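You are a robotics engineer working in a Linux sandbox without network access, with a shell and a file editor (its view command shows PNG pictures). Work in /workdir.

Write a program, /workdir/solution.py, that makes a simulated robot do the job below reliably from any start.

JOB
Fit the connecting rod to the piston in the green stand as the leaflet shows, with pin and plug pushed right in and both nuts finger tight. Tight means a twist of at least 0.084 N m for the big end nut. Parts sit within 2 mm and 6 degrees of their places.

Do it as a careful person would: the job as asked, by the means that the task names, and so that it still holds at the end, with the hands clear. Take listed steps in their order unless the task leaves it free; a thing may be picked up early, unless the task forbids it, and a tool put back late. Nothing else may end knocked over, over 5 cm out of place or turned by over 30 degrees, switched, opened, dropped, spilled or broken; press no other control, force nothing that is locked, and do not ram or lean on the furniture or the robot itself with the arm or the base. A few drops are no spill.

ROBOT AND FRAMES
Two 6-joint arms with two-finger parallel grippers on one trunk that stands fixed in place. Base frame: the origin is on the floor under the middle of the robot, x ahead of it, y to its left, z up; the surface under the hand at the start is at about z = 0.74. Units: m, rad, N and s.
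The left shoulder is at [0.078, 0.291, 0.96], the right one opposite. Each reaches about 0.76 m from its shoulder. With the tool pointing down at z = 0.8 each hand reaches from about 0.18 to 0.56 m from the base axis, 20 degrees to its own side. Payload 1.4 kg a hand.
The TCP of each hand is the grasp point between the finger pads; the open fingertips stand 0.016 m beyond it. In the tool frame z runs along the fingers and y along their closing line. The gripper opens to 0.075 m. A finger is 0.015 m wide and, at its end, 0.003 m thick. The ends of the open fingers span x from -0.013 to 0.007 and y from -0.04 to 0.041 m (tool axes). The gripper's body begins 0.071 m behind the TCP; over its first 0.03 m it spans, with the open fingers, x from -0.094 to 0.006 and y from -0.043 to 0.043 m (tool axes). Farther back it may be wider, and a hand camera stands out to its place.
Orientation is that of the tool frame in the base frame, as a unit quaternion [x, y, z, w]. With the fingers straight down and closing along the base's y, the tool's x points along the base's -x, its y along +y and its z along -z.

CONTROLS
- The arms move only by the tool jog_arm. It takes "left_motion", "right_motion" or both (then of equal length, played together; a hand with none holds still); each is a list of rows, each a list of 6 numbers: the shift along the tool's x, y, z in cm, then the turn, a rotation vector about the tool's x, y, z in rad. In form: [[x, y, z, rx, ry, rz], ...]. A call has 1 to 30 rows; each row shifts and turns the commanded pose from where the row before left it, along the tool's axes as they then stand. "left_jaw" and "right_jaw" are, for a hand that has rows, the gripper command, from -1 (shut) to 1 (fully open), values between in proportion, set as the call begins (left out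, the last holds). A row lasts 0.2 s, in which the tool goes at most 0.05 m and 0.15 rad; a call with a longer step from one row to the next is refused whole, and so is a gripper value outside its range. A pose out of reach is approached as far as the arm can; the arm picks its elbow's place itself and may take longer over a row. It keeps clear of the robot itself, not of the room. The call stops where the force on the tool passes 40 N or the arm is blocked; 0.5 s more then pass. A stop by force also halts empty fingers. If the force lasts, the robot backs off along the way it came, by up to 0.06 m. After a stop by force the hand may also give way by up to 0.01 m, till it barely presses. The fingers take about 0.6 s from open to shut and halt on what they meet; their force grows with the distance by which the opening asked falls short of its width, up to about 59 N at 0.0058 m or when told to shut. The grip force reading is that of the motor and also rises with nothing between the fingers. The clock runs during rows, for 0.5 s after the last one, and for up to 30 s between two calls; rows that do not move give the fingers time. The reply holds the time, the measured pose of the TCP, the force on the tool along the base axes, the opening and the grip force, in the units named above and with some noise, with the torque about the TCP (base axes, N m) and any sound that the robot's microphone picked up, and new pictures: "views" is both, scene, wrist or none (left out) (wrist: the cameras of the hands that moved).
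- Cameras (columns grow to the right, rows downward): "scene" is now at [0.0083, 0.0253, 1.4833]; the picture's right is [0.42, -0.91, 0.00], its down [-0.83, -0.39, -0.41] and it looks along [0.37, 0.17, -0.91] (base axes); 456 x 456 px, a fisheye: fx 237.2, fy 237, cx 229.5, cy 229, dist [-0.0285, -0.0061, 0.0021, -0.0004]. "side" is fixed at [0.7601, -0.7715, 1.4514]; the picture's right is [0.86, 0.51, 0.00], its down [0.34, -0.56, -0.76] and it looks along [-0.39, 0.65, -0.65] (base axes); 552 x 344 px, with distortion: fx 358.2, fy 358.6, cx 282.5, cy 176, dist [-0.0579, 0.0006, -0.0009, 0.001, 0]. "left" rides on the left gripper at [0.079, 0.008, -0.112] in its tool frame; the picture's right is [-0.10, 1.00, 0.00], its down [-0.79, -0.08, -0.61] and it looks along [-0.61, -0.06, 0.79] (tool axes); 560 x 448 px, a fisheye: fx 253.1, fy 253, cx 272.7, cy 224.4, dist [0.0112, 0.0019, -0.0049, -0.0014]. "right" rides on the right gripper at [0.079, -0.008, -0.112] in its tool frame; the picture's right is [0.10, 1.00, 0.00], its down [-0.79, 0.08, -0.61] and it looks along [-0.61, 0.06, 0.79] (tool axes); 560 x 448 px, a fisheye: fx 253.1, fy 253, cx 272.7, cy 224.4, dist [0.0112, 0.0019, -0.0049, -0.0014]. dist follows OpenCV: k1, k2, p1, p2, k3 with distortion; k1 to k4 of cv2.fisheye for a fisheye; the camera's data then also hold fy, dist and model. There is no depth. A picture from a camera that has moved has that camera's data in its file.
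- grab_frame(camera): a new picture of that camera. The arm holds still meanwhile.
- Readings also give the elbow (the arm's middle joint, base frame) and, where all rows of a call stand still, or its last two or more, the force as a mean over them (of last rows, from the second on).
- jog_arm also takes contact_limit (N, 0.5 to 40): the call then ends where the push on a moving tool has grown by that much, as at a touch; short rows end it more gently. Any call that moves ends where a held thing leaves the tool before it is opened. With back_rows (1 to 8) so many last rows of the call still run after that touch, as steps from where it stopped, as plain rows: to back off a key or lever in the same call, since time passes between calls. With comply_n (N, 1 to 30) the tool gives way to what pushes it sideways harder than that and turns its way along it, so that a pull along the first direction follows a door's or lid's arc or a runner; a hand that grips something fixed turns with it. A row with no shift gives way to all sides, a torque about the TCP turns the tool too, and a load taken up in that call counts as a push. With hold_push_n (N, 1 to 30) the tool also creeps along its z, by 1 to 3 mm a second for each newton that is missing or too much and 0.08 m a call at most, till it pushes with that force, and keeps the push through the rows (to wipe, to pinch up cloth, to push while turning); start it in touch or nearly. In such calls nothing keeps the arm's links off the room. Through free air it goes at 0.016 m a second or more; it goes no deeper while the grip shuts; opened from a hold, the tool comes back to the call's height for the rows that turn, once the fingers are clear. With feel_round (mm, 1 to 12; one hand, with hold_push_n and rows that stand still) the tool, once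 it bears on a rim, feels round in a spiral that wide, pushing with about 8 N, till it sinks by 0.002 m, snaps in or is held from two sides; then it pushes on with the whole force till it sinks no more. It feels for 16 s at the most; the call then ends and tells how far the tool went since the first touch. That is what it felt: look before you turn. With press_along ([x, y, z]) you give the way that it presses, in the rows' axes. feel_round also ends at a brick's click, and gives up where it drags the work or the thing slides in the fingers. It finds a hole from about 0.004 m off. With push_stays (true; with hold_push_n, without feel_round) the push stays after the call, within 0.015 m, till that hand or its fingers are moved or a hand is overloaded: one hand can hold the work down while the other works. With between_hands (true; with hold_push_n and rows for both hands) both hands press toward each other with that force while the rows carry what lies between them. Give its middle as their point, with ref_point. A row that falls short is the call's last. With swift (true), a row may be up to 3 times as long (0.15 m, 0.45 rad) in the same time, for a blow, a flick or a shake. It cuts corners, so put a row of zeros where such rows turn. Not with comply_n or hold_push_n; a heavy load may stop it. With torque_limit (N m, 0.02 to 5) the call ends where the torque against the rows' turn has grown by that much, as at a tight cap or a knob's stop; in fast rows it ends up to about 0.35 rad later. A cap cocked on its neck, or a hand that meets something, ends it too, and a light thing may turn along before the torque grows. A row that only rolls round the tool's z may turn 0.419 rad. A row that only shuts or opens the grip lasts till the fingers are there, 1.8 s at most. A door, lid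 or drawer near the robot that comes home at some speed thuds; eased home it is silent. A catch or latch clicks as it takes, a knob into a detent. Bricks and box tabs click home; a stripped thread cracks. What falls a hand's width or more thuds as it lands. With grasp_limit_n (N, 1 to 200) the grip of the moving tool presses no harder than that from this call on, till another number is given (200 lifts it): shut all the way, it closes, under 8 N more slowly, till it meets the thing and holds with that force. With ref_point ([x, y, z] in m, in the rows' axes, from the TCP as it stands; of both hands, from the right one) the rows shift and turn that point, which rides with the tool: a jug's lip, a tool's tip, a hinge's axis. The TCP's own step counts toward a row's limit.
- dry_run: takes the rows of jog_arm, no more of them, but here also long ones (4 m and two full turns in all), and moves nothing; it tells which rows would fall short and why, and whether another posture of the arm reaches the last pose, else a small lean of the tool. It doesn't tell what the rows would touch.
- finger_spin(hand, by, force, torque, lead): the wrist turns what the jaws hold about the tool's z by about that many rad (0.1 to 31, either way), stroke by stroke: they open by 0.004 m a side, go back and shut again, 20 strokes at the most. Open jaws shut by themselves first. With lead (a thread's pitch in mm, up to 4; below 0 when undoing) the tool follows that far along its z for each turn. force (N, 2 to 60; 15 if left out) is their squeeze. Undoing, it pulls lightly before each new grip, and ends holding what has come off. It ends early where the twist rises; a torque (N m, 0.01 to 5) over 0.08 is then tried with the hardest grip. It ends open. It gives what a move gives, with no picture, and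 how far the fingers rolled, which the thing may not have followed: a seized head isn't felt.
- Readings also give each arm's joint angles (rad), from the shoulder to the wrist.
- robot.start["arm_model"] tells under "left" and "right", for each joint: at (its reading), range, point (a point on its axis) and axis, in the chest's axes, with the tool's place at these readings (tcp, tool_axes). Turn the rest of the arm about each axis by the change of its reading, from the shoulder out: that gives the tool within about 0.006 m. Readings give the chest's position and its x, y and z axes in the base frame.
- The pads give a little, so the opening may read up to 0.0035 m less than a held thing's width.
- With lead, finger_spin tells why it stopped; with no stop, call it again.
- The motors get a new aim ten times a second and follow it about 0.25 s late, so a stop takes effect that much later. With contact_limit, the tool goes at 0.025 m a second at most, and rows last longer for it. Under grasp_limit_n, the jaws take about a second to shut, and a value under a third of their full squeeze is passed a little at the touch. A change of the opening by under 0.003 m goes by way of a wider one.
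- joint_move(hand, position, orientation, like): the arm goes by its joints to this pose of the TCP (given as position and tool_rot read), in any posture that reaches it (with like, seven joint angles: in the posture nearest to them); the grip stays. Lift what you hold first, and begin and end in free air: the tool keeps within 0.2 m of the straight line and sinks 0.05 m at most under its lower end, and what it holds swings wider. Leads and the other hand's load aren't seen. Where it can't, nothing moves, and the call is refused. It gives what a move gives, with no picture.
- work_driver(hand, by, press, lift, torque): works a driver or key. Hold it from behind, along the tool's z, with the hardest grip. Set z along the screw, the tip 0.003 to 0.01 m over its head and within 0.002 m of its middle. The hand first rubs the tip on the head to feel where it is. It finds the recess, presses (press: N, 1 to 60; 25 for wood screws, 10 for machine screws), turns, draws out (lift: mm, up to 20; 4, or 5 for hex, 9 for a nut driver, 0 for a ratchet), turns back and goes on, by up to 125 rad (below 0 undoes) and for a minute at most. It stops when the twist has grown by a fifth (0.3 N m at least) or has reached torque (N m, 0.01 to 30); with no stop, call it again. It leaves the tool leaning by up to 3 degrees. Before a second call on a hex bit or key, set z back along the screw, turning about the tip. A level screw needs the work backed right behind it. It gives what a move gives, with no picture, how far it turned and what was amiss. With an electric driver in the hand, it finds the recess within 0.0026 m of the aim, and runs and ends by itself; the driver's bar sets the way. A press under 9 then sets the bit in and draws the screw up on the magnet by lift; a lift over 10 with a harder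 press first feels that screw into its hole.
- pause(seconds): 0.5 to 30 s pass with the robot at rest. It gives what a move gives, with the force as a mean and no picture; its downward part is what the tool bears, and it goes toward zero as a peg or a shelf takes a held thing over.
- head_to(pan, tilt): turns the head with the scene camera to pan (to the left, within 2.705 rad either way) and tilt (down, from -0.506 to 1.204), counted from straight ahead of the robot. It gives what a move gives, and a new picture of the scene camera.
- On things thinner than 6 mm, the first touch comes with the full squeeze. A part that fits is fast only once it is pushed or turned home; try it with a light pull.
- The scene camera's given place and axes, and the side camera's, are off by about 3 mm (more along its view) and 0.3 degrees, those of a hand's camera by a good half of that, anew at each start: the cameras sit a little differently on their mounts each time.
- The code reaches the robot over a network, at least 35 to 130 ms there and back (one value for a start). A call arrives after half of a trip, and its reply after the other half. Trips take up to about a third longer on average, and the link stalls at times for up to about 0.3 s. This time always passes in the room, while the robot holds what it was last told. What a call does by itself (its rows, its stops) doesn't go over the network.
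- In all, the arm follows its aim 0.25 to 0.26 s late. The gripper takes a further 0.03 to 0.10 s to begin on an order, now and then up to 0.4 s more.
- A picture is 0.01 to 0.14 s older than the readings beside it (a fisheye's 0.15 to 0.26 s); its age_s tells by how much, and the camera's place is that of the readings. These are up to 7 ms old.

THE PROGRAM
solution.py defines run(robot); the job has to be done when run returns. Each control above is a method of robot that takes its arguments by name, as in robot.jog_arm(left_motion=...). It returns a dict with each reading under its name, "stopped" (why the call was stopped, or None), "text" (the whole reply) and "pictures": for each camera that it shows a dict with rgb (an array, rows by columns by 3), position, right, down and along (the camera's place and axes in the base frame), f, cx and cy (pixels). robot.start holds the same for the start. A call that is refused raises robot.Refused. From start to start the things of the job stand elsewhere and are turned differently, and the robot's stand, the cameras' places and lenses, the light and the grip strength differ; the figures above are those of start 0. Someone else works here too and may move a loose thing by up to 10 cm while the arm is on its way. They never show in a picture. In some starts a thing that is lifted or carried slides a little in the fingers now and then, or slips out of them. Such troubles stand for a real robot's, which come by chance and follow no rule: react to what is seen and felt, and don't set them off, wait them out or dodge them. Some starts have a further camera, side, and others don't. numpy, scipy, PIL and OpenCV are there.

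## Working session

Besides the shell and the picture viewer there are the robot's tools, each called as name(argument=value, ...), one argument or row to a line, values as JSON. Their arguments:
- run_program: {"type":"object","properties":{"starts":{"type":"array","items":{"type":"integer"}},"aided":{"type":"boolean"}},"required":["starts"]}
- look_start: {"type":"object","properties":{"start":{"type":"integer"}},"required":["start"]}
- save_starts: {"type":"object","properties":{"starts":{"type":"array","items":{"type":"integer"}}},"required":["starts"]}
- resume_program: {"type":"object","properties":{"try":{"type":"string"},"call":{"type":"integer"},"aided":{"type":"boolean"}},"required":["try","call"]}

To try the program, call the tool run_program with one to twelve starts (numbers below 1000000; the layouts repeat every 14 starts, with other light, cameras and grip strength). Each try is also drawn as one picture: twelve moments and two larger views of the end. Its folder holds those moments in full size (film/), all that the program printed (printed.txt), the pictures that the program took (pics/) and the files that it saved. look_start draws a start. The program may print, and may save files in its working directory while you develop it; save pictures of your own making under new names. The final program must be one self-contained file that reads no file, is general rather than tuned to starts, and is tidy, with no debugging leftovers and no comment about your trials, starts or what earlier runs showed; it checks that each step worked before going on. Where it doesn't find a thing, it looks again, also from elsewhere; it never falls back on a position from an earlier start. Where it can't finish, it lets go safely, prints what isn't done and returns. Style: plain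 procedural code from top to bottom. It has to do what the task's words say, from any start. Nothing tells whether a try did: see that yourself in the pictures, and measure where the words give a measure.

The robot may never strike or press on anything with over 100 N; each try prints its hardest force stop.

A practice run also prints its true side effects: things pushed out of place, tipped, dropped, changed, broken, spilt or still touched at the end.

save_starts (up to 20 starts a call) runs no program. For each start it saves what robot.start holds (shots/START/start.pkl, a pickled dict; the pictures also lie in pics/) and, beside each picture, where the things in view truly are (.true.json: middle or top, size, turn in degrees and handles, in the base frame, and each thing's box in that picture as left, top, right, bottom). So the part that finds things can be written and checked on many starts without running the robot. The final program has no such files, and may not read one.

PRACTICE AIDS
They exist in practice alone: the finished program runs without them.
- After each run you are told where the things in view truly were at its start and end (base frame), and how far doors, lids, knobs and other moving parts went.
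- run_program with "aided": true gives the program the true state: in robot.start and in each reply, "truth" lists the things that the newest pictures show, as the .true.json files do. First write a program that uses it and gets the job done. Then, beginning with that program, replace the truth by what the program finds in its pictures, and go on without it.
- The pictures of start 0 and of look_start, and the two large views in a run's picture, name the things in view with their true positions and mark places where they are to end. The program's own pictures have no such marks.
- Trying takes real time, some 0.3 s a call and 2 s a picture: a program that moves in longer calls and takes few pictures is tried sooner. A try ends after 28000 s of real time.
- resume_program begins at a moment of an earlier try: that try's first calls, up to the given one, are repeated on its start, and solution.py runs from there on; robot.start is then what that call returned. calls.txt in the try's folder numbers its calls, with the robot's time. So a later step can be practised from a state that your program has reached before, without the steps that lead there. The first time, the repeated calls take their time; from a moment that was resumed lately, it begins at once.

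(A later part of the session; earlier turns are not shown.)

```bash
cd /workdir && cat src/90_fit.py
```

```text
# ---------------------------------------------------------------- fitting the parts

# How far each part can shift (mm) and turn (degrees) once it is in the work, along and about its own axes.
LEEWAY = dict(rod=([1, 1, 4], [4, 3, 3]), pin=([4, 0.5, 0.5], 1.5), plug=([4, 0.5, 0.5], 1.5),
              shell=([1, 1, 4], [4, 3, 3]), cap=([0.7, 1, 4], [2, 0.4, 2]), nut=([0.8, 0.8, 1.5], [1.5, 1.5, 25]))


def misfit(job, name, point=np.zeros(3)):
    """How far a point of a part is from its place, in mm along the stand's axes."""
    return (apply(inv(seat(job, name)) @ where(job, name), point) - point) / MM


def sight_work(job, arm, name):
    """Take a picture at the stand, and learn from it where the hand and the seat of a part are."""
    view, wandering = look(job, arm), slot(arm["hand"]).start + np.arange(6)
    job["cov"][wandering, wandering] += (0.6 * PLAY) ** 2
    for other in ["stand"] + dict(pin=["piston"], plug=["piston"], shell=["rod"]).get(name, []):
        sight(job, view, other)
    return view


def way_in(job, name):
    return job["at"]["stand"][:3, :3] @ (EX if name in ("pin", "plug") else -EZ)


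def to_go(job, name, point=np.zeros(3)):
    """How many mm a point of a part has still to go along its way in."""
    return (apply(seat(job, name), point) - apply(where(job, name), point)) @ way_in(job, name) / MM


def before_seat(job, name, mm):
    return pose(p=-mm * MM * way_in(job, name)) @ seat(job, name)


def sight_offered(job, arm, doubt):
    """Check the held part against the stand, allowing so many times the usual doubt about how it sits."""
    usual = [(0.5, 0.3, 1.5), (1, 6, 0.2)] if arm["holds"] == "rod" else [(1.5, 0.3, 1.5), (1.5, 4, 1.5)]
    return sight_held(job, sight_work(job, arm, arm["holds"]), *doubt * np.array(usual))


def offer(job, arm, mm):
    """Bring the held part to so many mm before its seat, checking it against the stand in pictures on the way."""
    name = arm["holds"]
    travel(job, arm, seat(job, name) @ STANDOFF[kind(name)] @ inv(arm["grip"]), exact=True)
    if not (sight_offered(job, arm, 1) or sight_offered(job, arm, 3)):
        return False
    follow(job, arm, line(tool_at(arm), before_seat(job, name, mm) @ inv(arm["grip"]), 4))
    if not sight_offered(job, arm, 0.35):
        sight_offered(job, arm, 1.5)
    log('near', misfit(job, name), between(seat(job, name), where(job, name))[3:] / DEG, lag(arm))
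    return True


def press(job, arm, point, step, force, sway=0.0):
    """Move a point of the tool by a step while pushing with a force, and sway it sideways by so many N."""
    n = 14 if sway else 4 + int(norm(step) / 0.003)
    share = np.minimum(np.arange(1, n + 1) / (n - 3), 1)[:, None]
    way, side = unit(force), job["at"]["stand"][:3, 1]
    sways = np.array([[*side, 0, 0, 0], [*np.cross(way, side) * 1.4, 0, 0, 0], [0, 0, 0, *EZ * 0.2 * abs(way[2])]])
    loads = np.r_[force, 0, 0, 0] * np.minimum(np.arange(1, n + 1) / 2, 1)[:, None]
    loads[1:-1] += sway * np.sin(np.arange(n - 2)[:, None] * np.pi / 3 + [0, 1.6, 0.8]) @ sways
    bear(job, arm, pose(p=share * step) @ tool_at(arm), point, loads)


def work_in(job, arm, point, goal, way, efforts):
    """Push a point of the tool along a way to a goal, with the next effort (force, sway) each time it sticks.

    Returns the mm that it lacks."""
    def lacking():
        return (goal - apply(tool_at(arm), point)) @ way / MM

    for force, sway in efforts:
        left = np.inf
        while 0.3 < lacking() < left - 1.5:
            left = lacking()
            aside = goal - apply(tool_at(arm), point) - left * MM * way
            press(job, arm, point, 0.7 * aside + min(left + 1, 2 if sway else 6) * MM * way, force * way, sway)
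            log('  work', force, sway, (apply(tool_at(arm), point) - goal) @ job["at"]["stand"][:3, :3] * 1e3)
    return lacking()


def work_part(job, arm, point, mm, efforts):
    """Push the held part in till a point of it is so many mm before its seat; returns the mm that it lacks."""
    goal = apply(before_seat(job, arm["holds"], mm), point)
    return work_in(job, arm, apply(arm["grip"], point), goal, way_in(job, arm["holds"]), efforts)


def enter(job, arm, point, entry, inside, efforts):
    """Start a point of the held part through a narrow entry and on till it is inside, both in mm before its seat.

    Where it lands on an edge, it is drawn back and tried a little to the side."""
    name = arm["holds"]
    way, side = way_in(job, name), seat(job, name)[:3, 1]
    short = 1.2 * (kind(name) == "nut")  # a nut that lands on its stud slides away from the arm when pushed
    for a, b in ((0, 0), (-2, 0), (2, 0), (0, 2), (0, -2), (-3.5, 0), (3.5, 0)):
        tip = apply(arm["grip"], point)
        target = apply(before_seat(job, name, entry), point) + ((a - short) * np.cross(way, side) + b * side) * MM
        if way[2] < -0.5:
            arc_down = unit(point_rates(arm, tip)[:3, 1])
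            trim(job, arm, tip, target - 3.5 * MM * arc_down, arc_down, 3.5)
            lower(job, arm, tip, to_go(job, name, point) - entry + 5)
        else:
            creep(job, arm, tip, target, way, [(-2.5, 1.5), (-0.5, 1), (2, 1.3)])
        log('enter', a, b, misfit(job, name, point))
        goal = target + (entry - inside) * MM * way
        lacking = work_in(job, arm, tip, goal, way, efforts)
        if lacking < 1 and norm(np.cross(apply(tool_at(arm), tip) - goal, way)) < 5.5 * MM:
            return True
        follow(job, arm, line(tool_at(arm), before_seat(job, name, entry + 6) @ inv(arm["grip"]), 3))
        if not sight_offered(job, arm, 0.7):
            break
    return False


def withdraw(job, arm, x, z, **options):
    """Move the hand by so many mm along the stand's x and z."""
    T = tool_at(arm)
    follow(job, arm, line(T, pose(p=job["at"]["stand"][:3, :3] @ [x * MM, 0, z * MM]) @ T, 6), **options)


def poke(job, arm, end, start, efforts):
    """Push with the shut fingertips along the bore to an end, from so many mm before it. Returns the mm it lacks."""
    way, R = way_in(job, "pin"), job["at"]["stand"][:3, :3] @ tool_axes(0, 52 * DEG)
    T = pose(R, end - (start + 6) * MM * way - R @ CORNER)
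    if norm(between(tool_at(arm), T)[:3]) > 0.05 or norm(between(tool_at(arm), T)[3:]) > 0.3:
        travel(job, use(job, arm), pose(p=-0.025 * way) @ T, gap=40, exact=True)
        sight_work(job, arm, "plug")
    set_gap(job, arm, 0)
    follow(job, arm, line(tool_at(arm), T, 4))
    creep(job, arm, CORNER, end, way, [(mm, 2) for mm in np.linspace(-start - 2, 0, 2 + int(start / 6))])
    lacking = work_in(job, arm, CORNER, end + 2 * MM * way, way, efforts) - 2
    withdraw(job, arm, -35, 5)
    return lacking


def step_aside(job, arm):
    """Take the hand's camera to where it sees how far things stand out of the piston's mouth."""
    mouth, way = apply(seat(job, "pin"), EX * (FACE_X - 8) * MM), way_in(job, "pin")
    aside = rot(EZ * np.sign(bearing(mouth, arm["base"]) - bearing(way)) * 50 * DEG) @ way - 0.3 * EZ
    T, _ = viewpoint(job, arm, mouth, aside, 0.19, margin=0.015)
    travel(job, use(job, arm), tool_at(arm) if T is None else T, gap=75)


def insert(job, arm):
    """Bring the held part into its seat, or as far as the fingers can follow. False if it does not go in."""
    name, origin = arm["holds"], np.zeros(3)
    lightly, firmly = [(0.5, 0), (1.5, 0), (2.5, 0), (2, 1)], [(1, 0), (2.5, 0), (4, 1), (6, 1.5)]
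    if name == "rod":
        return (offer(job, arm, 33) and enter(job, arm, origin, 26, 21, lightly[:2])
                and enter(job, arm, EZ * 90 * MM, 15, 10.5, firmly)
                and work_part(job, arm, EZ * 90 * MM, 2.5, firmly) < 10)
    if name == "pin":
        return (offer(job, arm, 52) and enter(job, arm, EX * 20.5 * MM, 47.7, 42, lightly)
                and work_part(job, arm, -EX * 10 * MM, 23.5, firmly) < 12)
    if name == "plug":
        fingers_at_face = apply(SEAT[name] @ inv(arm["grip"]), CORNER)[0] / MM - FACE_X
        return (offer(job, arm, 22) and enter(job, arm, EX * 10 * MM, 19, 14, lightly)
                and enter(job, arm, EX * 10 * MM, 11.2, 7, lightly[:2] + [(1.5, 0.7)])
                and work_part(job, arm, origin, fingers_at_face - 0.5, [(1, 0), (3, 0), (3, 0.7)]) < 3)
    if name == "shell":
        return offer(job, arm, 20) and enter(job, arm, origin, 11, 8, [(0.3, 0), (1, 0.7)])
    if name == "cap":
        return (offer(job, arm, 47) and enter(job, arm, origin, 40, 34, lightly)
                and work_part(job, arm, origin, 3.5, firmly + [(7, 2)]) < 2)
    return (offer(job, arm, 24) and enter(job, arm, origin, 16, 11, lightly[:2])
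            and work_part(job, arm, origin, 9.5, lightly[:1]) < 4)


def copper_in_mouth(job, view):
    """Whether the plug's head shows in the piston's mouth."""
    ring = rot(EX * np.arange(12)[:, None] * np.pi / 6) @ EY * MM
    pixels = project(view, apply(job["at"]["piston"] @ shift(FACE_X - 2, 0, BORE_Z), [6 * ring, 12 * ring]))
    colours = np.log(lookup(view["image"], pixels) + 6)
    head, around = np.median(colours[..., 0] - colours[..., 2], axis=1)
    log('  copper', head - around)
    return head - around > 0.5


def in_work(job, arm, name):
    """Look whether a part that was let go is about as far in as it should be, and note how it sits."""
    T = before_seat(job, name, max(to_go(job, name), 0))
    believe(job, name, T, spread(*LEEWAY[kind(name)], both(T[:3, :3])))
    view = sight_work(job, arm, name)
    seen = sight(job, view, name, dict(pin=0.5, plug=0.3).get(name, 0.55))
    log('in_work', name, seen, misfit(job, name), between(seat(job, name), where(job, name))[3:] / DEG, truth(job, name))
    return copper_in_mouth(job, view) if name == "plug" else seen


def is_home(job, name):
    """Whether a part was last seen at its seat. The shell may lie a little askew, since the cap levels it."""
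    off = between(seat(job, name), job["at"][name])
    return to_go(job, name) < 1.6 and norm(off[:3]) < 4.5 * MM and norm(off[3:]) < (12 if name == "shell" else 5) * DEG


def push_pin(job, arm):
    """Push the pin in till its end is at the piston's face; the plug takes it the rest of the way."""
    mouth = apply(seat(job, "pin"), EX * (FACE_X - 1) * MM)
    lacking = poke(job, arm, mouth, max(to_go(job, "pin") - 6, 2), [(0.5, 0), (3, 0), (6, 1), (9, 2)])
    job["at"]["pin"] = before_seat(job, "pin", lacking + 7.7)
    return lacking < 2


def push_plug(job, arm):
    """Push the plug in, and the pin ahead of it, till they stop."""
    poke(job, arm, apply(seat(job, "plug"), -EX * 10 * MM), max(to_go(job, "plug"), 3) + 2, [(1, 0), (4, 0), (8, 0.7)])
    job["at"]["plug"] = seat(job, "plug")


# ---------------------------------------------------------------- turning the nuts

def stroke_plan(job, name):
    """An arm, and tool poses in the seat's frame that take it clockwise round a nut by one or two of its flats."""
    plans = []
    for arm, span, lean in itertools.product(ready_arms(job), (120, 60), (50, 56, 62, 68)):
        yaws = np.arange(span - 100, 101, 5)[:, None] - np.arange(0, span + 1, 7.5)
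        sweeps = pose(rot(EZ * DEG * yaws[..., None])) @ grasp_pose((5, 0, 11), lean)
        spare = joints_for(arm, seat(job, name) @ shift(z=15) @ sweeps)[1].min(1)
        if spare.max() > 0.05:
            plans.append((min(spare.max(), 0.28) + 0.002 * (span - lean), arm, sweeps[spare.argmax()]))
            log('strokes', arm['hand'], span, lean, spare.max())
    if not plans:
        raise Unfinished("no hand can turn the " + name)
    return max(plans, key=lambda plan: plan[0])[1:]


def stroke(job, arm, sweep, feel):
    """Grip the nut and turn it. To feel is to go in short steps, till the nut stays behind and spreads the fingers.

    A steady pull keeps the rod from rocking, which would walk the pin out.
    Returns the poses that the tool went through, and whether the nut stayed behind."""
    pull, gaps = -4.5 * way_in(job, "pin") - 0.5 * EZ, []
    for first, end in itertools.pairwise([0, *range(1, len(sweep) + 1, 2)] if feel else [0, len(sweep)]):
        follow(job, arm, sweep[first:end], gap=0, wait=0 if gaps else 3, force=pull, grasp_limit_n=30)
        gaps.append(arm["gap"])
        spread_out = gaps[-1] > max(min(gaps), 12.1) + 0.6
        if spread_out or gaps[-1] < 9:
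            break
    log('  stroke', np.array(gaps), between(sweep[end - 1], tool_at(arm)) * 1e3)
    relax(job, arm)
    return sweep[:end], spread_out


def turn_down(job, name, mm):
    """Turn a nut down its stud, stroke by stroke, till it is so many mm above the cap. True if it is tight on the cap.

    To spread the fingers it has to resist with twice the twist that counts as tight."""
    arm, strokes = stroke_plan(job, name)
    half, lead, missed, by_corners, tight = len(strokes) // 2, np.zeros(3), 0, False, False
    travel(job, use(job, arm), seat(job, name) @ shift(z=22) @ strokes[half], gap=28, exact=True)
    sight_work(job, arm, name)
    follow(job, arm, line(tool_at(arm), seat(job, name) @ strokes[half], 4) + list(seat(job, name) @ strokes[half::-1]))
    for n in range(800 // len(strokes)):
        unseen = (n % 4 == 0 or tight or missed) and not in_work(job, arm, name)
        gone = missed > (1 if unseen else 3)
        if tight or gone or to_go(job, name) < mm:
            break
        sweep = seat(job, name) @ (strokes[:-4] if by_corners else strokes)  # a shorter stroke brings the flats round
        trim(job, arm, TIP, apply(sweep[0], TIP), sweep[0][:3, 1], 4, 3)
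        sweep, tight = stroke(job, arm, sweep, to_go(job, name) < 1.7 or missed)
        missed, by_corners = (missed + 1) * (arm["gap"] < 9), arm["gap"] > 13.5 and not by_corners
        job["at"][name] = shift(z=-PITCH * (len(sweep) - 1) / 48) @ job["at"][name]
        follow(job, arm, pose(p=np.linspace(0, lead, len(sweep))) @ sweep[::-1], gap=28, wait=1)
        lead = np.clip(lead + 0.7 * (apply(sweep[0], TIP) - apply(tool_at(arm), TIP)), -8 * MM, 8 * MM)
        log('  back', between(sweep[0], tool_at(arm)) * 1e3, lead * 1e3)
    follow(job, arm, seat(job, name) @ pose(p=np.linspace(0, 25 * MM * EZ, half)) @ strokes[:half])
    if gone:
        lose(job, name, apply(job["at"]["stand"], -0.06 * EX))
    return tight and to_go(job, name) < 1.6


def tighten(job, name):
    """Turn a nut till it is tight. That rocks the rod and walks pin and plug out, so they are pushed back halfway."""
    if to_go(job, name) > 5.5:
        turn_down(job, name, 3.8)
        job["at"]["plug"] = before_seat(job, "plug", 5)
        push_plug(job, job[job["bringer"]["plug"]])
    return at_stand(job, name) and turn_down(job, name, -np.inf)


# ---------------------------------------------------------------- the job

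def put_back(job, arm):
    """Lay the held thing down where it was picked up."""
    travel(job, arm, shift(z=25) @ arm["taken"], exact=True)
    put_down(job, arm, arm["taken"])


def at_stand(job, name):
    return name in job["at"] and norm(misfit(job, name)) < 80 and where(job, name)[2, 3] > BENCH + 0.035


def let_go(job, arm):
    """Open the fingers; at the stand, draw back to where the part can be seen."""
    name = arm["holds"]
    job["bringer"][name] = arm["hand"]
    release(job, arm)
    if not at_stand(job, name):
        return lose(job, name, job["at"][name][:3, 3])
    job["at"][name] = before_seat(job, name, to_go(job, name) if name in RACK else 8.2 * (kind(name) == "nut"))
    withdraw(job, arm, *dict(rod=(-40, 0), pin=(-30, 0), plug=(-15, 0), nut=(-5, 22)).get(kind(name), (-30, 15)))
    if name == "rod":
        set_gap(job, arm, 75)


def advance(job, name):
    """One try at fitting a part, from wherever it is now. True if it is then home."""
    if holder(job, name) or not at_stand(job, name):
        arm = holder(job, name) or pick(job, name)
        checkpoint(job, name)
        if not insert(job, arm):
            follow(job, arm, line(tool_at(arm), seat(job, name) @ STANDOFF[kind(name)] @ inv(arm["grip"]), 5))
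            return put_back(job, arm)
        let_go(job, arm)
    if kind(name) == "nut":
        return tighten(job, name)
    arm = job[job["bringer"][name]]
    if name == "pin" and to_go(job, name) < 36:  # it went deep enough in the fingers for the bore to bear it
        return push_pin(job, arm)
    if name == "plug":
        push_plug(job, arm)
    if name in RACK:
        step_aside(job, arm)
    elif norm(between(tool_at(arm), job["at"][name])[:3]) > 0.12:
        travel(job, use(job, arm), seat(job, name) @ shift(-40, 0, 15) @ grasp_pose(FITTING_GRASP[name][0], 60), gap=75)
    if not in_work(job, arm, name):
        return lose(job, name, apply(job["at"]["stand"], -0.06 * EX))
    checkpoint(job, name + 'in')
    if name in RACK:
        return push_pin(job, arm) if name == "pin" else is_home(job, name)
    if is_home(job, name):
        return True
    grasp(job, name, next(plan for plan in fitting_grasps(job, name) if plan["arm"] is arm))
    return False


def fit_part(job, name):
    """Fit a part and check that it is home, trying again where it is not."""
    for _ in range(7):
        try:
            if advance(job, name):
                job["fitted"].append(name)
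                believe(job, name, seat(job, name), spread([0.5, 0.5, 0.2], 0.3))
                checkpoint(job, name + 'done')
                return
        except Slipped as trouble:
            print("Trying again: %s." % trouble)
            log('SLIPPED', name)
            let_go(job, holder(job, name))
        except (Unfinished, job["robot"].Refused) as trouble:
            print("Trying again: %s." % trouble)
            log(traceback.format_exc(limit=-3))
        if name in job["bringer"] and name not in job["at"]:  # it is nowhere on the bench, so look in the work again
            job["at"][name] = before_seat(job, name, 38 * (name == "pin"))
    raise Unfinished("the %s would not go home" % name)


def refit_plug(job):
    """Push plug and pin home once more, and check them."""
    job["fitted"].remove("plug")
    job["at"]["plug"] = before_seat(job, "plug", 10)
    fit_part(job, "plug")


def stand_back(job, arm):
    """Lay down what the hand still holds and take it clear of the work."""
    try:
        if arm["holds"]:
            put_back(job, arm)
        park(job, arm)
    except (Unfinished, job["robot"].Refused) as trouble:
        print("The %s hand stays where it is: %s." % (arm["hand"], trouble))
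        job["robot"].jog_arm(**{arm["hand"] + "_motion": [[0] * 6] * 4, arm["hand"] + "_jaw": 1})


def run(robot):
    job = make_job(robot)
    try:
        for hand in HANDS:
            anchor(job, job[hand], job[hand]["read"])
        find_stand(job)
        find_leaflet(job)
        survey(job, loose(job))
        for hand in HANDS:
            calibrate(job, use(job, job[hand]))
        checkpoint(job, 'cal')
        for name in SEAT:
            fit_part(job, name)
            if kind(name) == "nut":
                refit_plug(job)
        print("All parts are fitted.")
    except (Unfinished, robot.Refused) as trouble:
        print("Stopped: %s. Not fitted: %s." % (trouble, ", ".join(name for name in SEAT if name not in job["fitted"])))
        log(traceback.format_exc())
    for hand in HANDS:
        stand_back(job, job[hand])
```

```bash
cd /workdir && cat src/55_belief.py src/70_find.py
```

```text
# ---------------------------------------------------------------- what is known, and how well
# One covariance covers the errors of both arms and a nudge of every thing. The stand sets the frame.

THINGS = ("stand", "piston", "rod", "pin", "plug", "shell", "cap", "nut 1", "nut 2", "block")


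class Unfinished(Exception):
    """A step did not work."""


class Slipped(Unfinished):
    """A thing fell out of the fingers."""


def slot(name):
    """Where an arm or a thing sits in the covariance."""
    n = len(ERROR_MEAN)
    if name in HANDS:
        return slice(n * HANDS.index(name), n * HANDS.index(name) + n)
    return slice(2 * n + 6 * THINGS.index(name), 2 * n + 6 * THINGS.index(name) + 6)


def kind(name):
    return name.split()[0]


def read_pose(reply, hand):
    return pose(Rotation.from_quat(reply[hand + "_tool_rot"]).as_matrix(), reply[hand + "_position"])


def wander(job, arm, kept):
    """Of each joint's wandering error, keep this share and let the rest be unknown again."""
    at = slot(arm["hand"]).start + np.arange(6)
    arm["error"][:6] *= kept
    job["cov"][at] *= kept[:, None]
    job["cov"][:, at] *= kept
    job["cov"][at, at] += (1 - kept ** 2) * ERROR_SPREAD[:6] ** 2


def motor_angles(arm, reply):
    """The motors' angles from their own readings and from the tool's, which are rounded in different ways."""
    by_tool = ideal_joints(arm, read_pose(reply, arm["hand"]))[0]
    direct = arm["sense"] * np.array(reply[arm["hand"] + "_joint angles"])[MOTORS]
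    if not arm["zeros"] or np.abs(by_tool - arm["q"]).max() > 0.05:
        arm["zeros"].append(by_tool - direct)
    rates = statics(arm, by_tool)[1] * np.repeat([4, 0.6], 3)[:, None]
    return by_tool + np.linalg.solve(rates.T @ rates + np.eye(6), direct + np.mean(arm["zeros"], 0) - by_tool)


def take_readings(job, reply):
    for hand in HANDS:
        arm = job[hand]
        arm["read"], arm["gap"] = read_pose(reply, hand), reply[hand + "_finger_gap"] / MM
        motors = motor_angles(arm, reply)
        arm["lag"] = ideal_joints(arm, arm["command"])[0] - motors
        ahead, arm["slack"] = windup(arm, motors, arm["lag"])
        turned = motors - ahead - arm["q"]
        turned[0] *= np.clip((turned[0] / 0.004) ** 2, 0.25, 1)  # this joint rests in its play and reads unsteadily
        wander(job, arm, np.exp(-np.abs(turned) / 0.15))
        arm["q"] = arm["q"] + turned


def make_job(robot):
    variance = np.r_[ERROR_SPREAD, ERROR_SPREAD, np.zeros(6 * len(THINGS))] ** 2
    trunk = (pose(p=robot.start["chest position"]), ((-200, -450, -185), (178, 450, -95)))
    job = dict(robot=robot, cov=np.diag(variance), at={}, furniture=[trunk], fitted=[], fallen=[], tried=[], bringer={},
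               random=np.random.default_rng(0))
    for hand in HANDS:
        job[hand] = make_arm(robot.start, hand)
        job[hand]["mount"] = inv(read_pose(robot.start, hand)) @ stated_pose(robot.start["pictures"][hand])
    take_readings(job, robot.start)
    return job


def holder(job, name):
    return next((job[hand] for hand in HANDS if job[hand]["holds"] == name), None)


def where(job, name):
    arm = holder(job, name)
    return tool_at(arm) @ arm["grip"] if arm else job["at"][name]


def believe(job, name, T, covariance):
    """Start afresh with a thing that no hand holds."""
    job["at"][name] = T
    job["cov"][slot(name)] = job["cov"][:, slot(name)] = 0
    job["cov"][slot(name), slot(name)] = covariance


def others(job, *names):
    """The meshes of the known things, apart from these."""
    return [placed(MESH[kind(other)], where(job, other)) for other in job["at"] if other not in names]


def look(job, arm):
    """A new picture from a hand's camera."""
    picture = job["robot"].grab_frame(camera=arm["hand"])["pictures"][arm["hand"]]
    view = make_view(picture, tool_at(arm) @ arm["mount"])
    view["arm"] = arm
    return aimed(job, view)


def aimed(job, view):
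    """The view with its camera and the hands in it where they are now believed to be."""
    view["T"] = tool_at(view["arm"]) @ view["arm"]["mount"]
    view["masks"] = [placed(hand_mesh(job[hand]["gap"] + more), tool_at(job[hand]) @ shift(x, 0, 1))
                     for hand in HANDS for more, x in ((-2, -1), (2, 1))]
    return view


def clearest(view, name, T):
    """The view to fit a thing in. On the bench the plug's highlights outdo its outline, so its colour alone is kept."""
    if name != "plug" or T[2, 3] > BENCH + 0.013:
        return view
    warm = np.log((view["image"][..., 0] + 6) / (view["image"][..., 2] + 6))
    copper = 90 * np.clip(warm - np.percentile(warm, 25), 0.12, 0.7) + 100
    return dict(view, image=np.dstack([copper] * 3), only=COPPER, edges=[])


def sight(job, view, name, least=0.5):
    """Fit a resting thing in a hand's picture and, if it matches, learn from that about it and the arm."""
    arm, guess, solid = aimed(job, view)["arm"], job["at"][name], MESH[kind(name)]
    view, (T, rates) = clearest(view, name, guess), error_rates(arm, arm["q"])
    if name == "pin" and guess[2, 3] < BENCH + 0.013:  # it may roll, and a highlight may have passed for its edge
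        job["cov"][slot(name), slot(name)] += spread([0, 3.5, 0], [0, 0, 2], both(rot(EZ * bearing(guess[:3, 0]))))
    carry = carried(guess[:3, 3] - T[:3, 3])
    H = np.zeros((6, len(job["cov"])))
    H[:, slot(name)], H[:, slot(arm["hand"])] = np.eye(6), -carry @ rates
    depth = np.r_[guess[:3, 3] - view["T"][:3, 3], 0, 0, 0] * (0 if name == "stand" else 0.01)
    before = H @ job["cov"] @ H.T + spread(0.2, 0.06, carry) + np.outer(depth, depth)
    found, information, score = search(view, solid, guess, before, others(job, name))
    if score < 0.62:
        begin = search(view, solid, guess, before + spread(2.5, 0.3, carry), others(job, name))[0]
        again = fit([view], solid, guess, before, others(job, name), (2.5, 2, 2), begin)
        found, information, score = max((found, information, score), again, key=lambda f: f[2])
    if score >= least:
        after = np.linalg.inv(np.linalg.inv(before) + information)
        gain = job["cov"] @ H.T @ np.linalg.inv(before)
        step = gain @ between(guess, found)
        job["cov"] -= gain @ (before - after) @ gain.T
        for hand in HANDS:
            job[hand]["error"] += step[slot(hand)]
        for other in job["at"]:
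            job["at"][other] = nudge(job["at"][other], step[slot(other)])
    return score >= least


def sight_held(job, view, mm, degrees):
    """Fit the held thing in its own hand's picture, to learn how it sits or has slid.

    It may have moved by about so many mm and degrees in its own axes, turning about the fingertips."""
    arm = aimed(job, view)["arm"]
    name = arm["holds"]
    degrees, least = (0.2, 0.28) if name == "pin" else (degrees, 0.4)  # the pin is too faint to tell its slant
    guess = where(job, name)
    axes = carried(guess[:3, 3] - apply(tool_at(arm), TIP)) @ both(guess[:3, :3])
    found, _, score = search(view, MESH[kind(name)], guess, spread(mm, degrees, axes), others(job, name))
    if score >= least:
        arm["grip"] = inv(tool_at(arm)) @ found
    return score >= least


# ---------------------------------------------------------------- finding things

RACK = dict(pin=shift(0, 49.3, 17.7), plug=shift(1.3, 4.2, 17.7))


def on_bench(mm, degrees):
    """Covariance of a thing that rests on something level."""
    return spread([mm, mm, 0.3], [0.3, 0.3, degrees])


def scene_view(job, pan):
    for hand in HANDS:
        park(job, job[hand])
    job["robot"].head_to(pan=float(pan), tilt=0.9)
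    picture = job["robot"].grab_frame(camera="scene")["pictures"]["scene"]
    return make_view(picture, stated_pose(picture))


def find_stand(job):
    solid = join(MESH["stand"], MESH["piston"])
    for pan in (0, -0.5, 0.5, -1, 1):
        view = scene_view(job, pan)
        area = (turn(EZ * pan) @ shift(520, 0, BENCH / MM), (0.27, 0.5))
        guesses = [T for _, T in spot(view, "stand", [], area, RESTS["stand"])[:3]]
        T, score = best_fit(view, solid, guesses, spread([12, 12, 0.01], [0.01, 0.01, 6]), [], job["random"], 12)
        if score > 0.55:
            T = T if T[:2, 0] @ T[:2, 3] > 0 else T @ turn(EZ * np.pi)
            believe(job, "stand", T, spread(0, 0))
            believe(job, "piston", T, spread([0.4, 0.4, 0.1], [0.1, 0.1, 2]))
            job["furniture"].append((T, ((290, -1500, 0), (400, 1500, 600))))  # the wall behind the bench
            return
    raise Unfinished("the green stand was not found")


def find_leaflet(job):
    """The leaflet stands close to the work, so the arms must know where."""
    stand = job["at"]["stand"]
    for aside in (-0.1, 0.2, -0.4):
        view = scene_view(job, bearing(stand[:3, 3]) + aside)
        facing = [(pose(stand[:3, :3]) @ turn(-EZ * 30 * DEG), 70)]
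        guesses = [T for _, T in spot(view, "leaflet", others(job), (stand @ shift(600), (0.5, 1.0)), facing)]
        T, score = best_fit(view, MESH["leaflet"], guesses, spread([25, 25, 0.01], [0.01, 0.01, 6]),
                            others(job), job["random"], 40)
        if score > 0.5:
            job["leaflet"] = placed(join(MESH["leaflet"], cuboid((-12, 200), (-222, 222), (0, 3), UNSEEN)), T)
            job["furniture"] += [(T @ LEAFLET_LEAN, ((-3, -215, 0), (20, 215, 305))),
                                 (T, ((0, -215, 0), (195, 215, 8)))]
            return
    raise Unfinished("the leaflet was not found")


def work_area(job):
    return job["at"]["stand"] @ shift(-70), (0.29, 0.5)


def rests(job, name):
    """The ways in which a thing may be resting."""
    return RESTS[kind(name)] if name in job["fallen"] else RESTS[kind(name)][:1]


def survey(job, names):
    """Look over the bench with the head's camera and note where these loose things lie now."""
    stand = job["at"]["stand"]
    view = scene_view(job, bearing(stand[:3, 3]) + job["random"].uniform(-0.15, 0.15))
    known = [job["leaflet"]] + [placed(MESH[kind(n)], T) for n, T in job["at"].items() if n not in names]
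    for name in sorted(names, key=lambda n: ["block", "rod", "shell", "cap", "pin", "plug", "nut"].index(kind(n))):
        sort = kind(name)
        found = [T for score, T in spot(view, sort, known, work_area(job), rests(job, name)) if score > SPOTTED[sort]]
        same = [T for T in found if name in job["at"] and norm(middle(name, T) - middle(name, job["at"][name])) < 0.014]
        if found and not same:
            believe(job, name, fit([view], MESH[sort], found[0], on_bench(6, 8), known, (3, 2, 2))[0], on_bench(5, 15))
        log('survey', name, len(found), len(same), job['at'][name][:3, 3] * 1e3 if name in job['at'] else None)
        if name in job["at"]:
            known.append(placed(MESH[sort], job["at"][name]))
        known += [placed(MESH[sort], T) for T in same[:1]]


def middle(name, T):
    edges = MESH[kind(name)]["edge"]
    return apply(T, (edges.min((0, 1)) + edges.max((0, 1))) / 2)


def viewpoint(job, arm, point, direction, distance, name=None, margin=0.025):
    """A free tool pose whose camera sees a point from about this direction and distance, and how far off that is."""
    random, n = job["random"], 1500
    R = tool_axes((bearing(point, arm["base"]) + random.uniform(-1.5, 1.5, n))[:, None],
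                  random.uniform(-0.3, 1.3, (n, 1)), random.normal(0, 0.25, (n, 1)))
    sight_line = R @ rot(-EY * 18 * DEG) @ EZ
    away = distance * np.exp(np.abs(random.normal(0, 0.3, n)))
    eye = point - sight_line * away[:, None]
    T = pose(R, eye - R @ arm["mount"][:3, 3])
    q, spare = joints_for(arm, T)
    cost = norm(sight_line - unit(direction)) + 1.5 * np.log(away / distance) + 0.1 * norm(q[:, 4:])
    best = [i for i in np.argsort(cost) if spare[i] > 0.1 and T[i, 0, 3] > 0.22][:200]
    hiding = join(job["leaflet"], placed(join(MESH["stand"], MESH["piston"]), job["at"]["stand"]))
    for i, room in zip(best, clearance(job, arm, q[best], load_balls(arm, 75))):
        if room > margin and (name == "stand" or not hidden(eye[i], point + 0.004 * np.eye(3), hiding).any()):
            return T[i], cost[i]
    return None, np.inf


def calibrate(job, arm):
    """Learn where the camera sits from the fingers in its picture, and the arm's errors from views of the stand."""
    views = []
    for gap in (40, 75):
        set_gap(job, arm, gap)
        views.append((dict(look(job, arm), T=arm["mount"], masks=[], only=BLACK), arm["gap"]))
    doubt = spread([1.5, 1.5, 3], 0.17, carried(-arm["mount"][:3, 3]) @ both(arm["mount"][:3, :3]))
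    for view, gap in views:
        fingers, _, score = fit([view], hand_mesh(gap), np.eye(4), doubt, reaches=(10, 7, 5, 3, 2, 2))
        log('mount', gap, fingers[:3, 3] * 1e3, score)
    arm["mount"] = inv(fingers) @ arm["mount"]
    stand, seen = job["at"]["stand"], 0
    centre = apply(stand, [0, 0, 0.075])
    for aside, down, distance in ((0, 45, 0.28), (25, 30, 0.22), (-30, 50, 0.22), (-25, 15, 0.21), (30, 55, 0.2),
                                  (35, 15, 0.2), (0, 65, 0.22), (0, 20, 0.19)):
        heading = (bearing(centre, arm["base"]) + bearing(stand[:3, 0])) / 2 + aside * DEG
        T, _ = viewpoint(job, arm, centre, rot(EZ * heading) @ rot(EY * down * DEG) @ EX, distance, "stand",
                         0.025 if seen else 0.05)
        if T is not None:
            travel(job, arm, T)
            seen += sight(job, look(job, arm), "stand")
    arm["ready"] = seen >= 4


def lowest(name, T):
    return apply(T, MESH[kind(name)]["edge"])[..., 2].min()


def resting_fit(job, view, name, area, rest, support=None):
    """The best pose of a thing that rests in this way in an area of the bench or of a support, and its score."""
    sort, solid = kind(name), MESH[kind(name)]
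    known, slack = others(job, name, support) + [job["leaflet"]], spread([3, 3, 1.5], [0.01, 0.01, 8])
    spotted = [T for score, T in spot(view, sort, known, area, [rest])[:2] if score > 0.2]
    if not spotted:
        return None, 0
    shade, view = paint_maps(view, sort, known, area)[0], clearest(view, name, spotted[0])

    def turned(yaws):
        return [turn(EZ * yaw * DEG, middle(name, T)) @ T for T in spotted for yaw in yaws]

    guesses = turned((0, -20, 20, 45, 70, 90, 110, 135) if sort in ("shell", "nut") else [0])
    guesses += [spotted[0] @ shift(y=y) for y in (-28, -14, 14, 28) if sort == "block"]  # the pin hides one end of it
    T, score = best_fit(view, solid, guesses, slack, known, job["random"], 3, shade)
    if score < 0.65:
        guesses = [T] + [search(view, solid, guess, 4 * slack, known)[0] for guess in turned((-6, 0, 6))[:3]]
        T, score = best_fit(view, solid, guesses, slack, known, job["random"], 5, shade)
    if 0.3 < score < 0.6 and name in job["fallen"] and sort not in ("plug", "nut"):
        leaning, better = best_fit(view, solid, [T], spread(2, 9), known, job["random"], 20, shade)
        T, score = (leaning, better - 0.1) if better > score + 0.15 else (T, score)
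    return pose(T[:3, :3], on_level(view, project(view, T[:3, 3]), T[2, 3] + area[0][2, 3] - lowest(name, T))), score


def recognise(job, view, name, reach):
    """Find a loose thing anew in a hand's picture, within a reach of where it was believed to be."""
    sort, fallen = kind(name), name in job["fallen"]
    areas = {None: (pose(p=[*middle(name, job["at"][name])[:2], BENCH]), (reach, reach))}
    if fallen and name != "block" and norm((job["at"].get("block", shift()) - job["at"][name])[:2, 3]) < reach + 0.05:
        sight(job, view, "block")
        areas["block"] = (job["at"]["block"] @ shift(z=9), (0.027, 0.071))
    T, score = max((resting_fit(job, view, name, area, rest, support) for support, area in areas.items()
                    for rest in rests(job, name)), key=lambda found: found[1])
    log('recognise', name, len(areas), score)
    least = 0.3 if sort == "pin" else 0.45  # the pin mirrors the bench, so its outline is faint
    if score < least:
        return False
    if sort in ("block", "pin") and T[:3, 0] @ job["at"]["stand"][:3, 0] < 0:
        T = T @ HALF_TURN
    rocking = dict(shell=[3, 0, 0], plug=[0, 8, 0]).get(sort, 0)
    believe(job, name, T, on_bench(2, 3) + spread(0, rocking, both(T[:3, :3])) + fallen * spread(0.7, 1))
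    return sight(job, view, name, least - 0.05)


def close_view(job, point, distance, slant=0):
    """A picture of a point on the bench from above, or from one of several slants. None if no hand gets there."""
    direction = -EZ + 0.7 * bool(slant) * rot(EZ * 2.1 * slant) @ EX
    choices = [(*viewpoint(job, arm, point, direction, distance), arm) for arm in ready_arms(job)]
    T, _, arm = min(choices, key=lambda choice: choice[1], default=(None, None, None))
    if T is None:
        return None
    travel(job, use(job, arm), T, gap=75)
    return look(job, arm)


def ready_arms(job):
    return [job[hand] for hand in HANDS if job[hand]["ready"]]


def use(job, arm):
    """Clear the other arm out of this one's way."""
    park(job, other_arm(job, arm))
    return arm


def racked(job, name):
    """Whether a part is taken to lie in its rails on the block."""
    lies_low = name in job["at"] and job["at"][name][2, 3] < BENCH + 0.014
    return name in RACK and name not in job["fitted"] and not lies_low


def loose(job):
    """The things that lie free on the bench itself."""
    return [name for name in THINGS[2:] if name not in job["fitted"] and not racked(job, name)]


def lose(job, name, point):
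    """Note that a thing may lie any way up; it is first looked for below a point."""
    job["fallen"].append(name)
    believe(job, name, pose(p=[*point[:2], BENCH]) @ RESTS[kind(name)][0][0], on_bench(5, 15))


def seek(job, name, slant=0):
    """Look for a thing about where it is believed to be, first widely if it has fallen. Returns the view of it."""
    for reach in [0.16] * (name in job["fallen"]) + [0.16 if name in ("rod", "block") else 0.07]:
        distance = 0.14 + 0.45 * reach + 0.02 * slant
        view = name in job["at"] and close_view(job, middle(name, job["at"][name]), distance, slant)
        if not (view and recognise(job, view, name, reach)):
            return None
    return view


def find_on_block(job, name):
    for slant in range(2):
        view = seek(job, "block", slant) or locate(job, "block")
        for part in RACK:
            if racked(job, part):
                T = job["at"]["block"] @ RACK[part]
                believe(job, part, T, spread([3.5, 1.5, 0.5], [0.5, 0.5, 1], both(T[:3, :3])) * 4 ** slant)
        if sight(job, view, name):
            return view
    return lose(job, name, job["at"][name][:3, 3])


def locate(job, name):
    """Find a loose thing exactly: where it is believed to be, where the head sees it, or anywhere on the bench."""
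    view = racked(job, name) and find_on_block(job, name)
    for slant in range(3):
        view = view or seek(job, name, slant)
        if view:
            return view
        survey(job, loose(job))
    spots = apply(job["at"]["stand"], list(itertools.product((-0.24, -0.08, 0.1), np.linspace(-0.4, 0.4, 6), [0])))
    last = job["at"].get(name, job["at"]["stand"])[:3, 3]
    for point in spots[np.argsort(norm(spots - last))]:
        lose(job, name, point)
        view = seek(job, name)
        if view:
            return view
    del job["at"][name]
    raise Unfinished("the %s was not found" % name)
```

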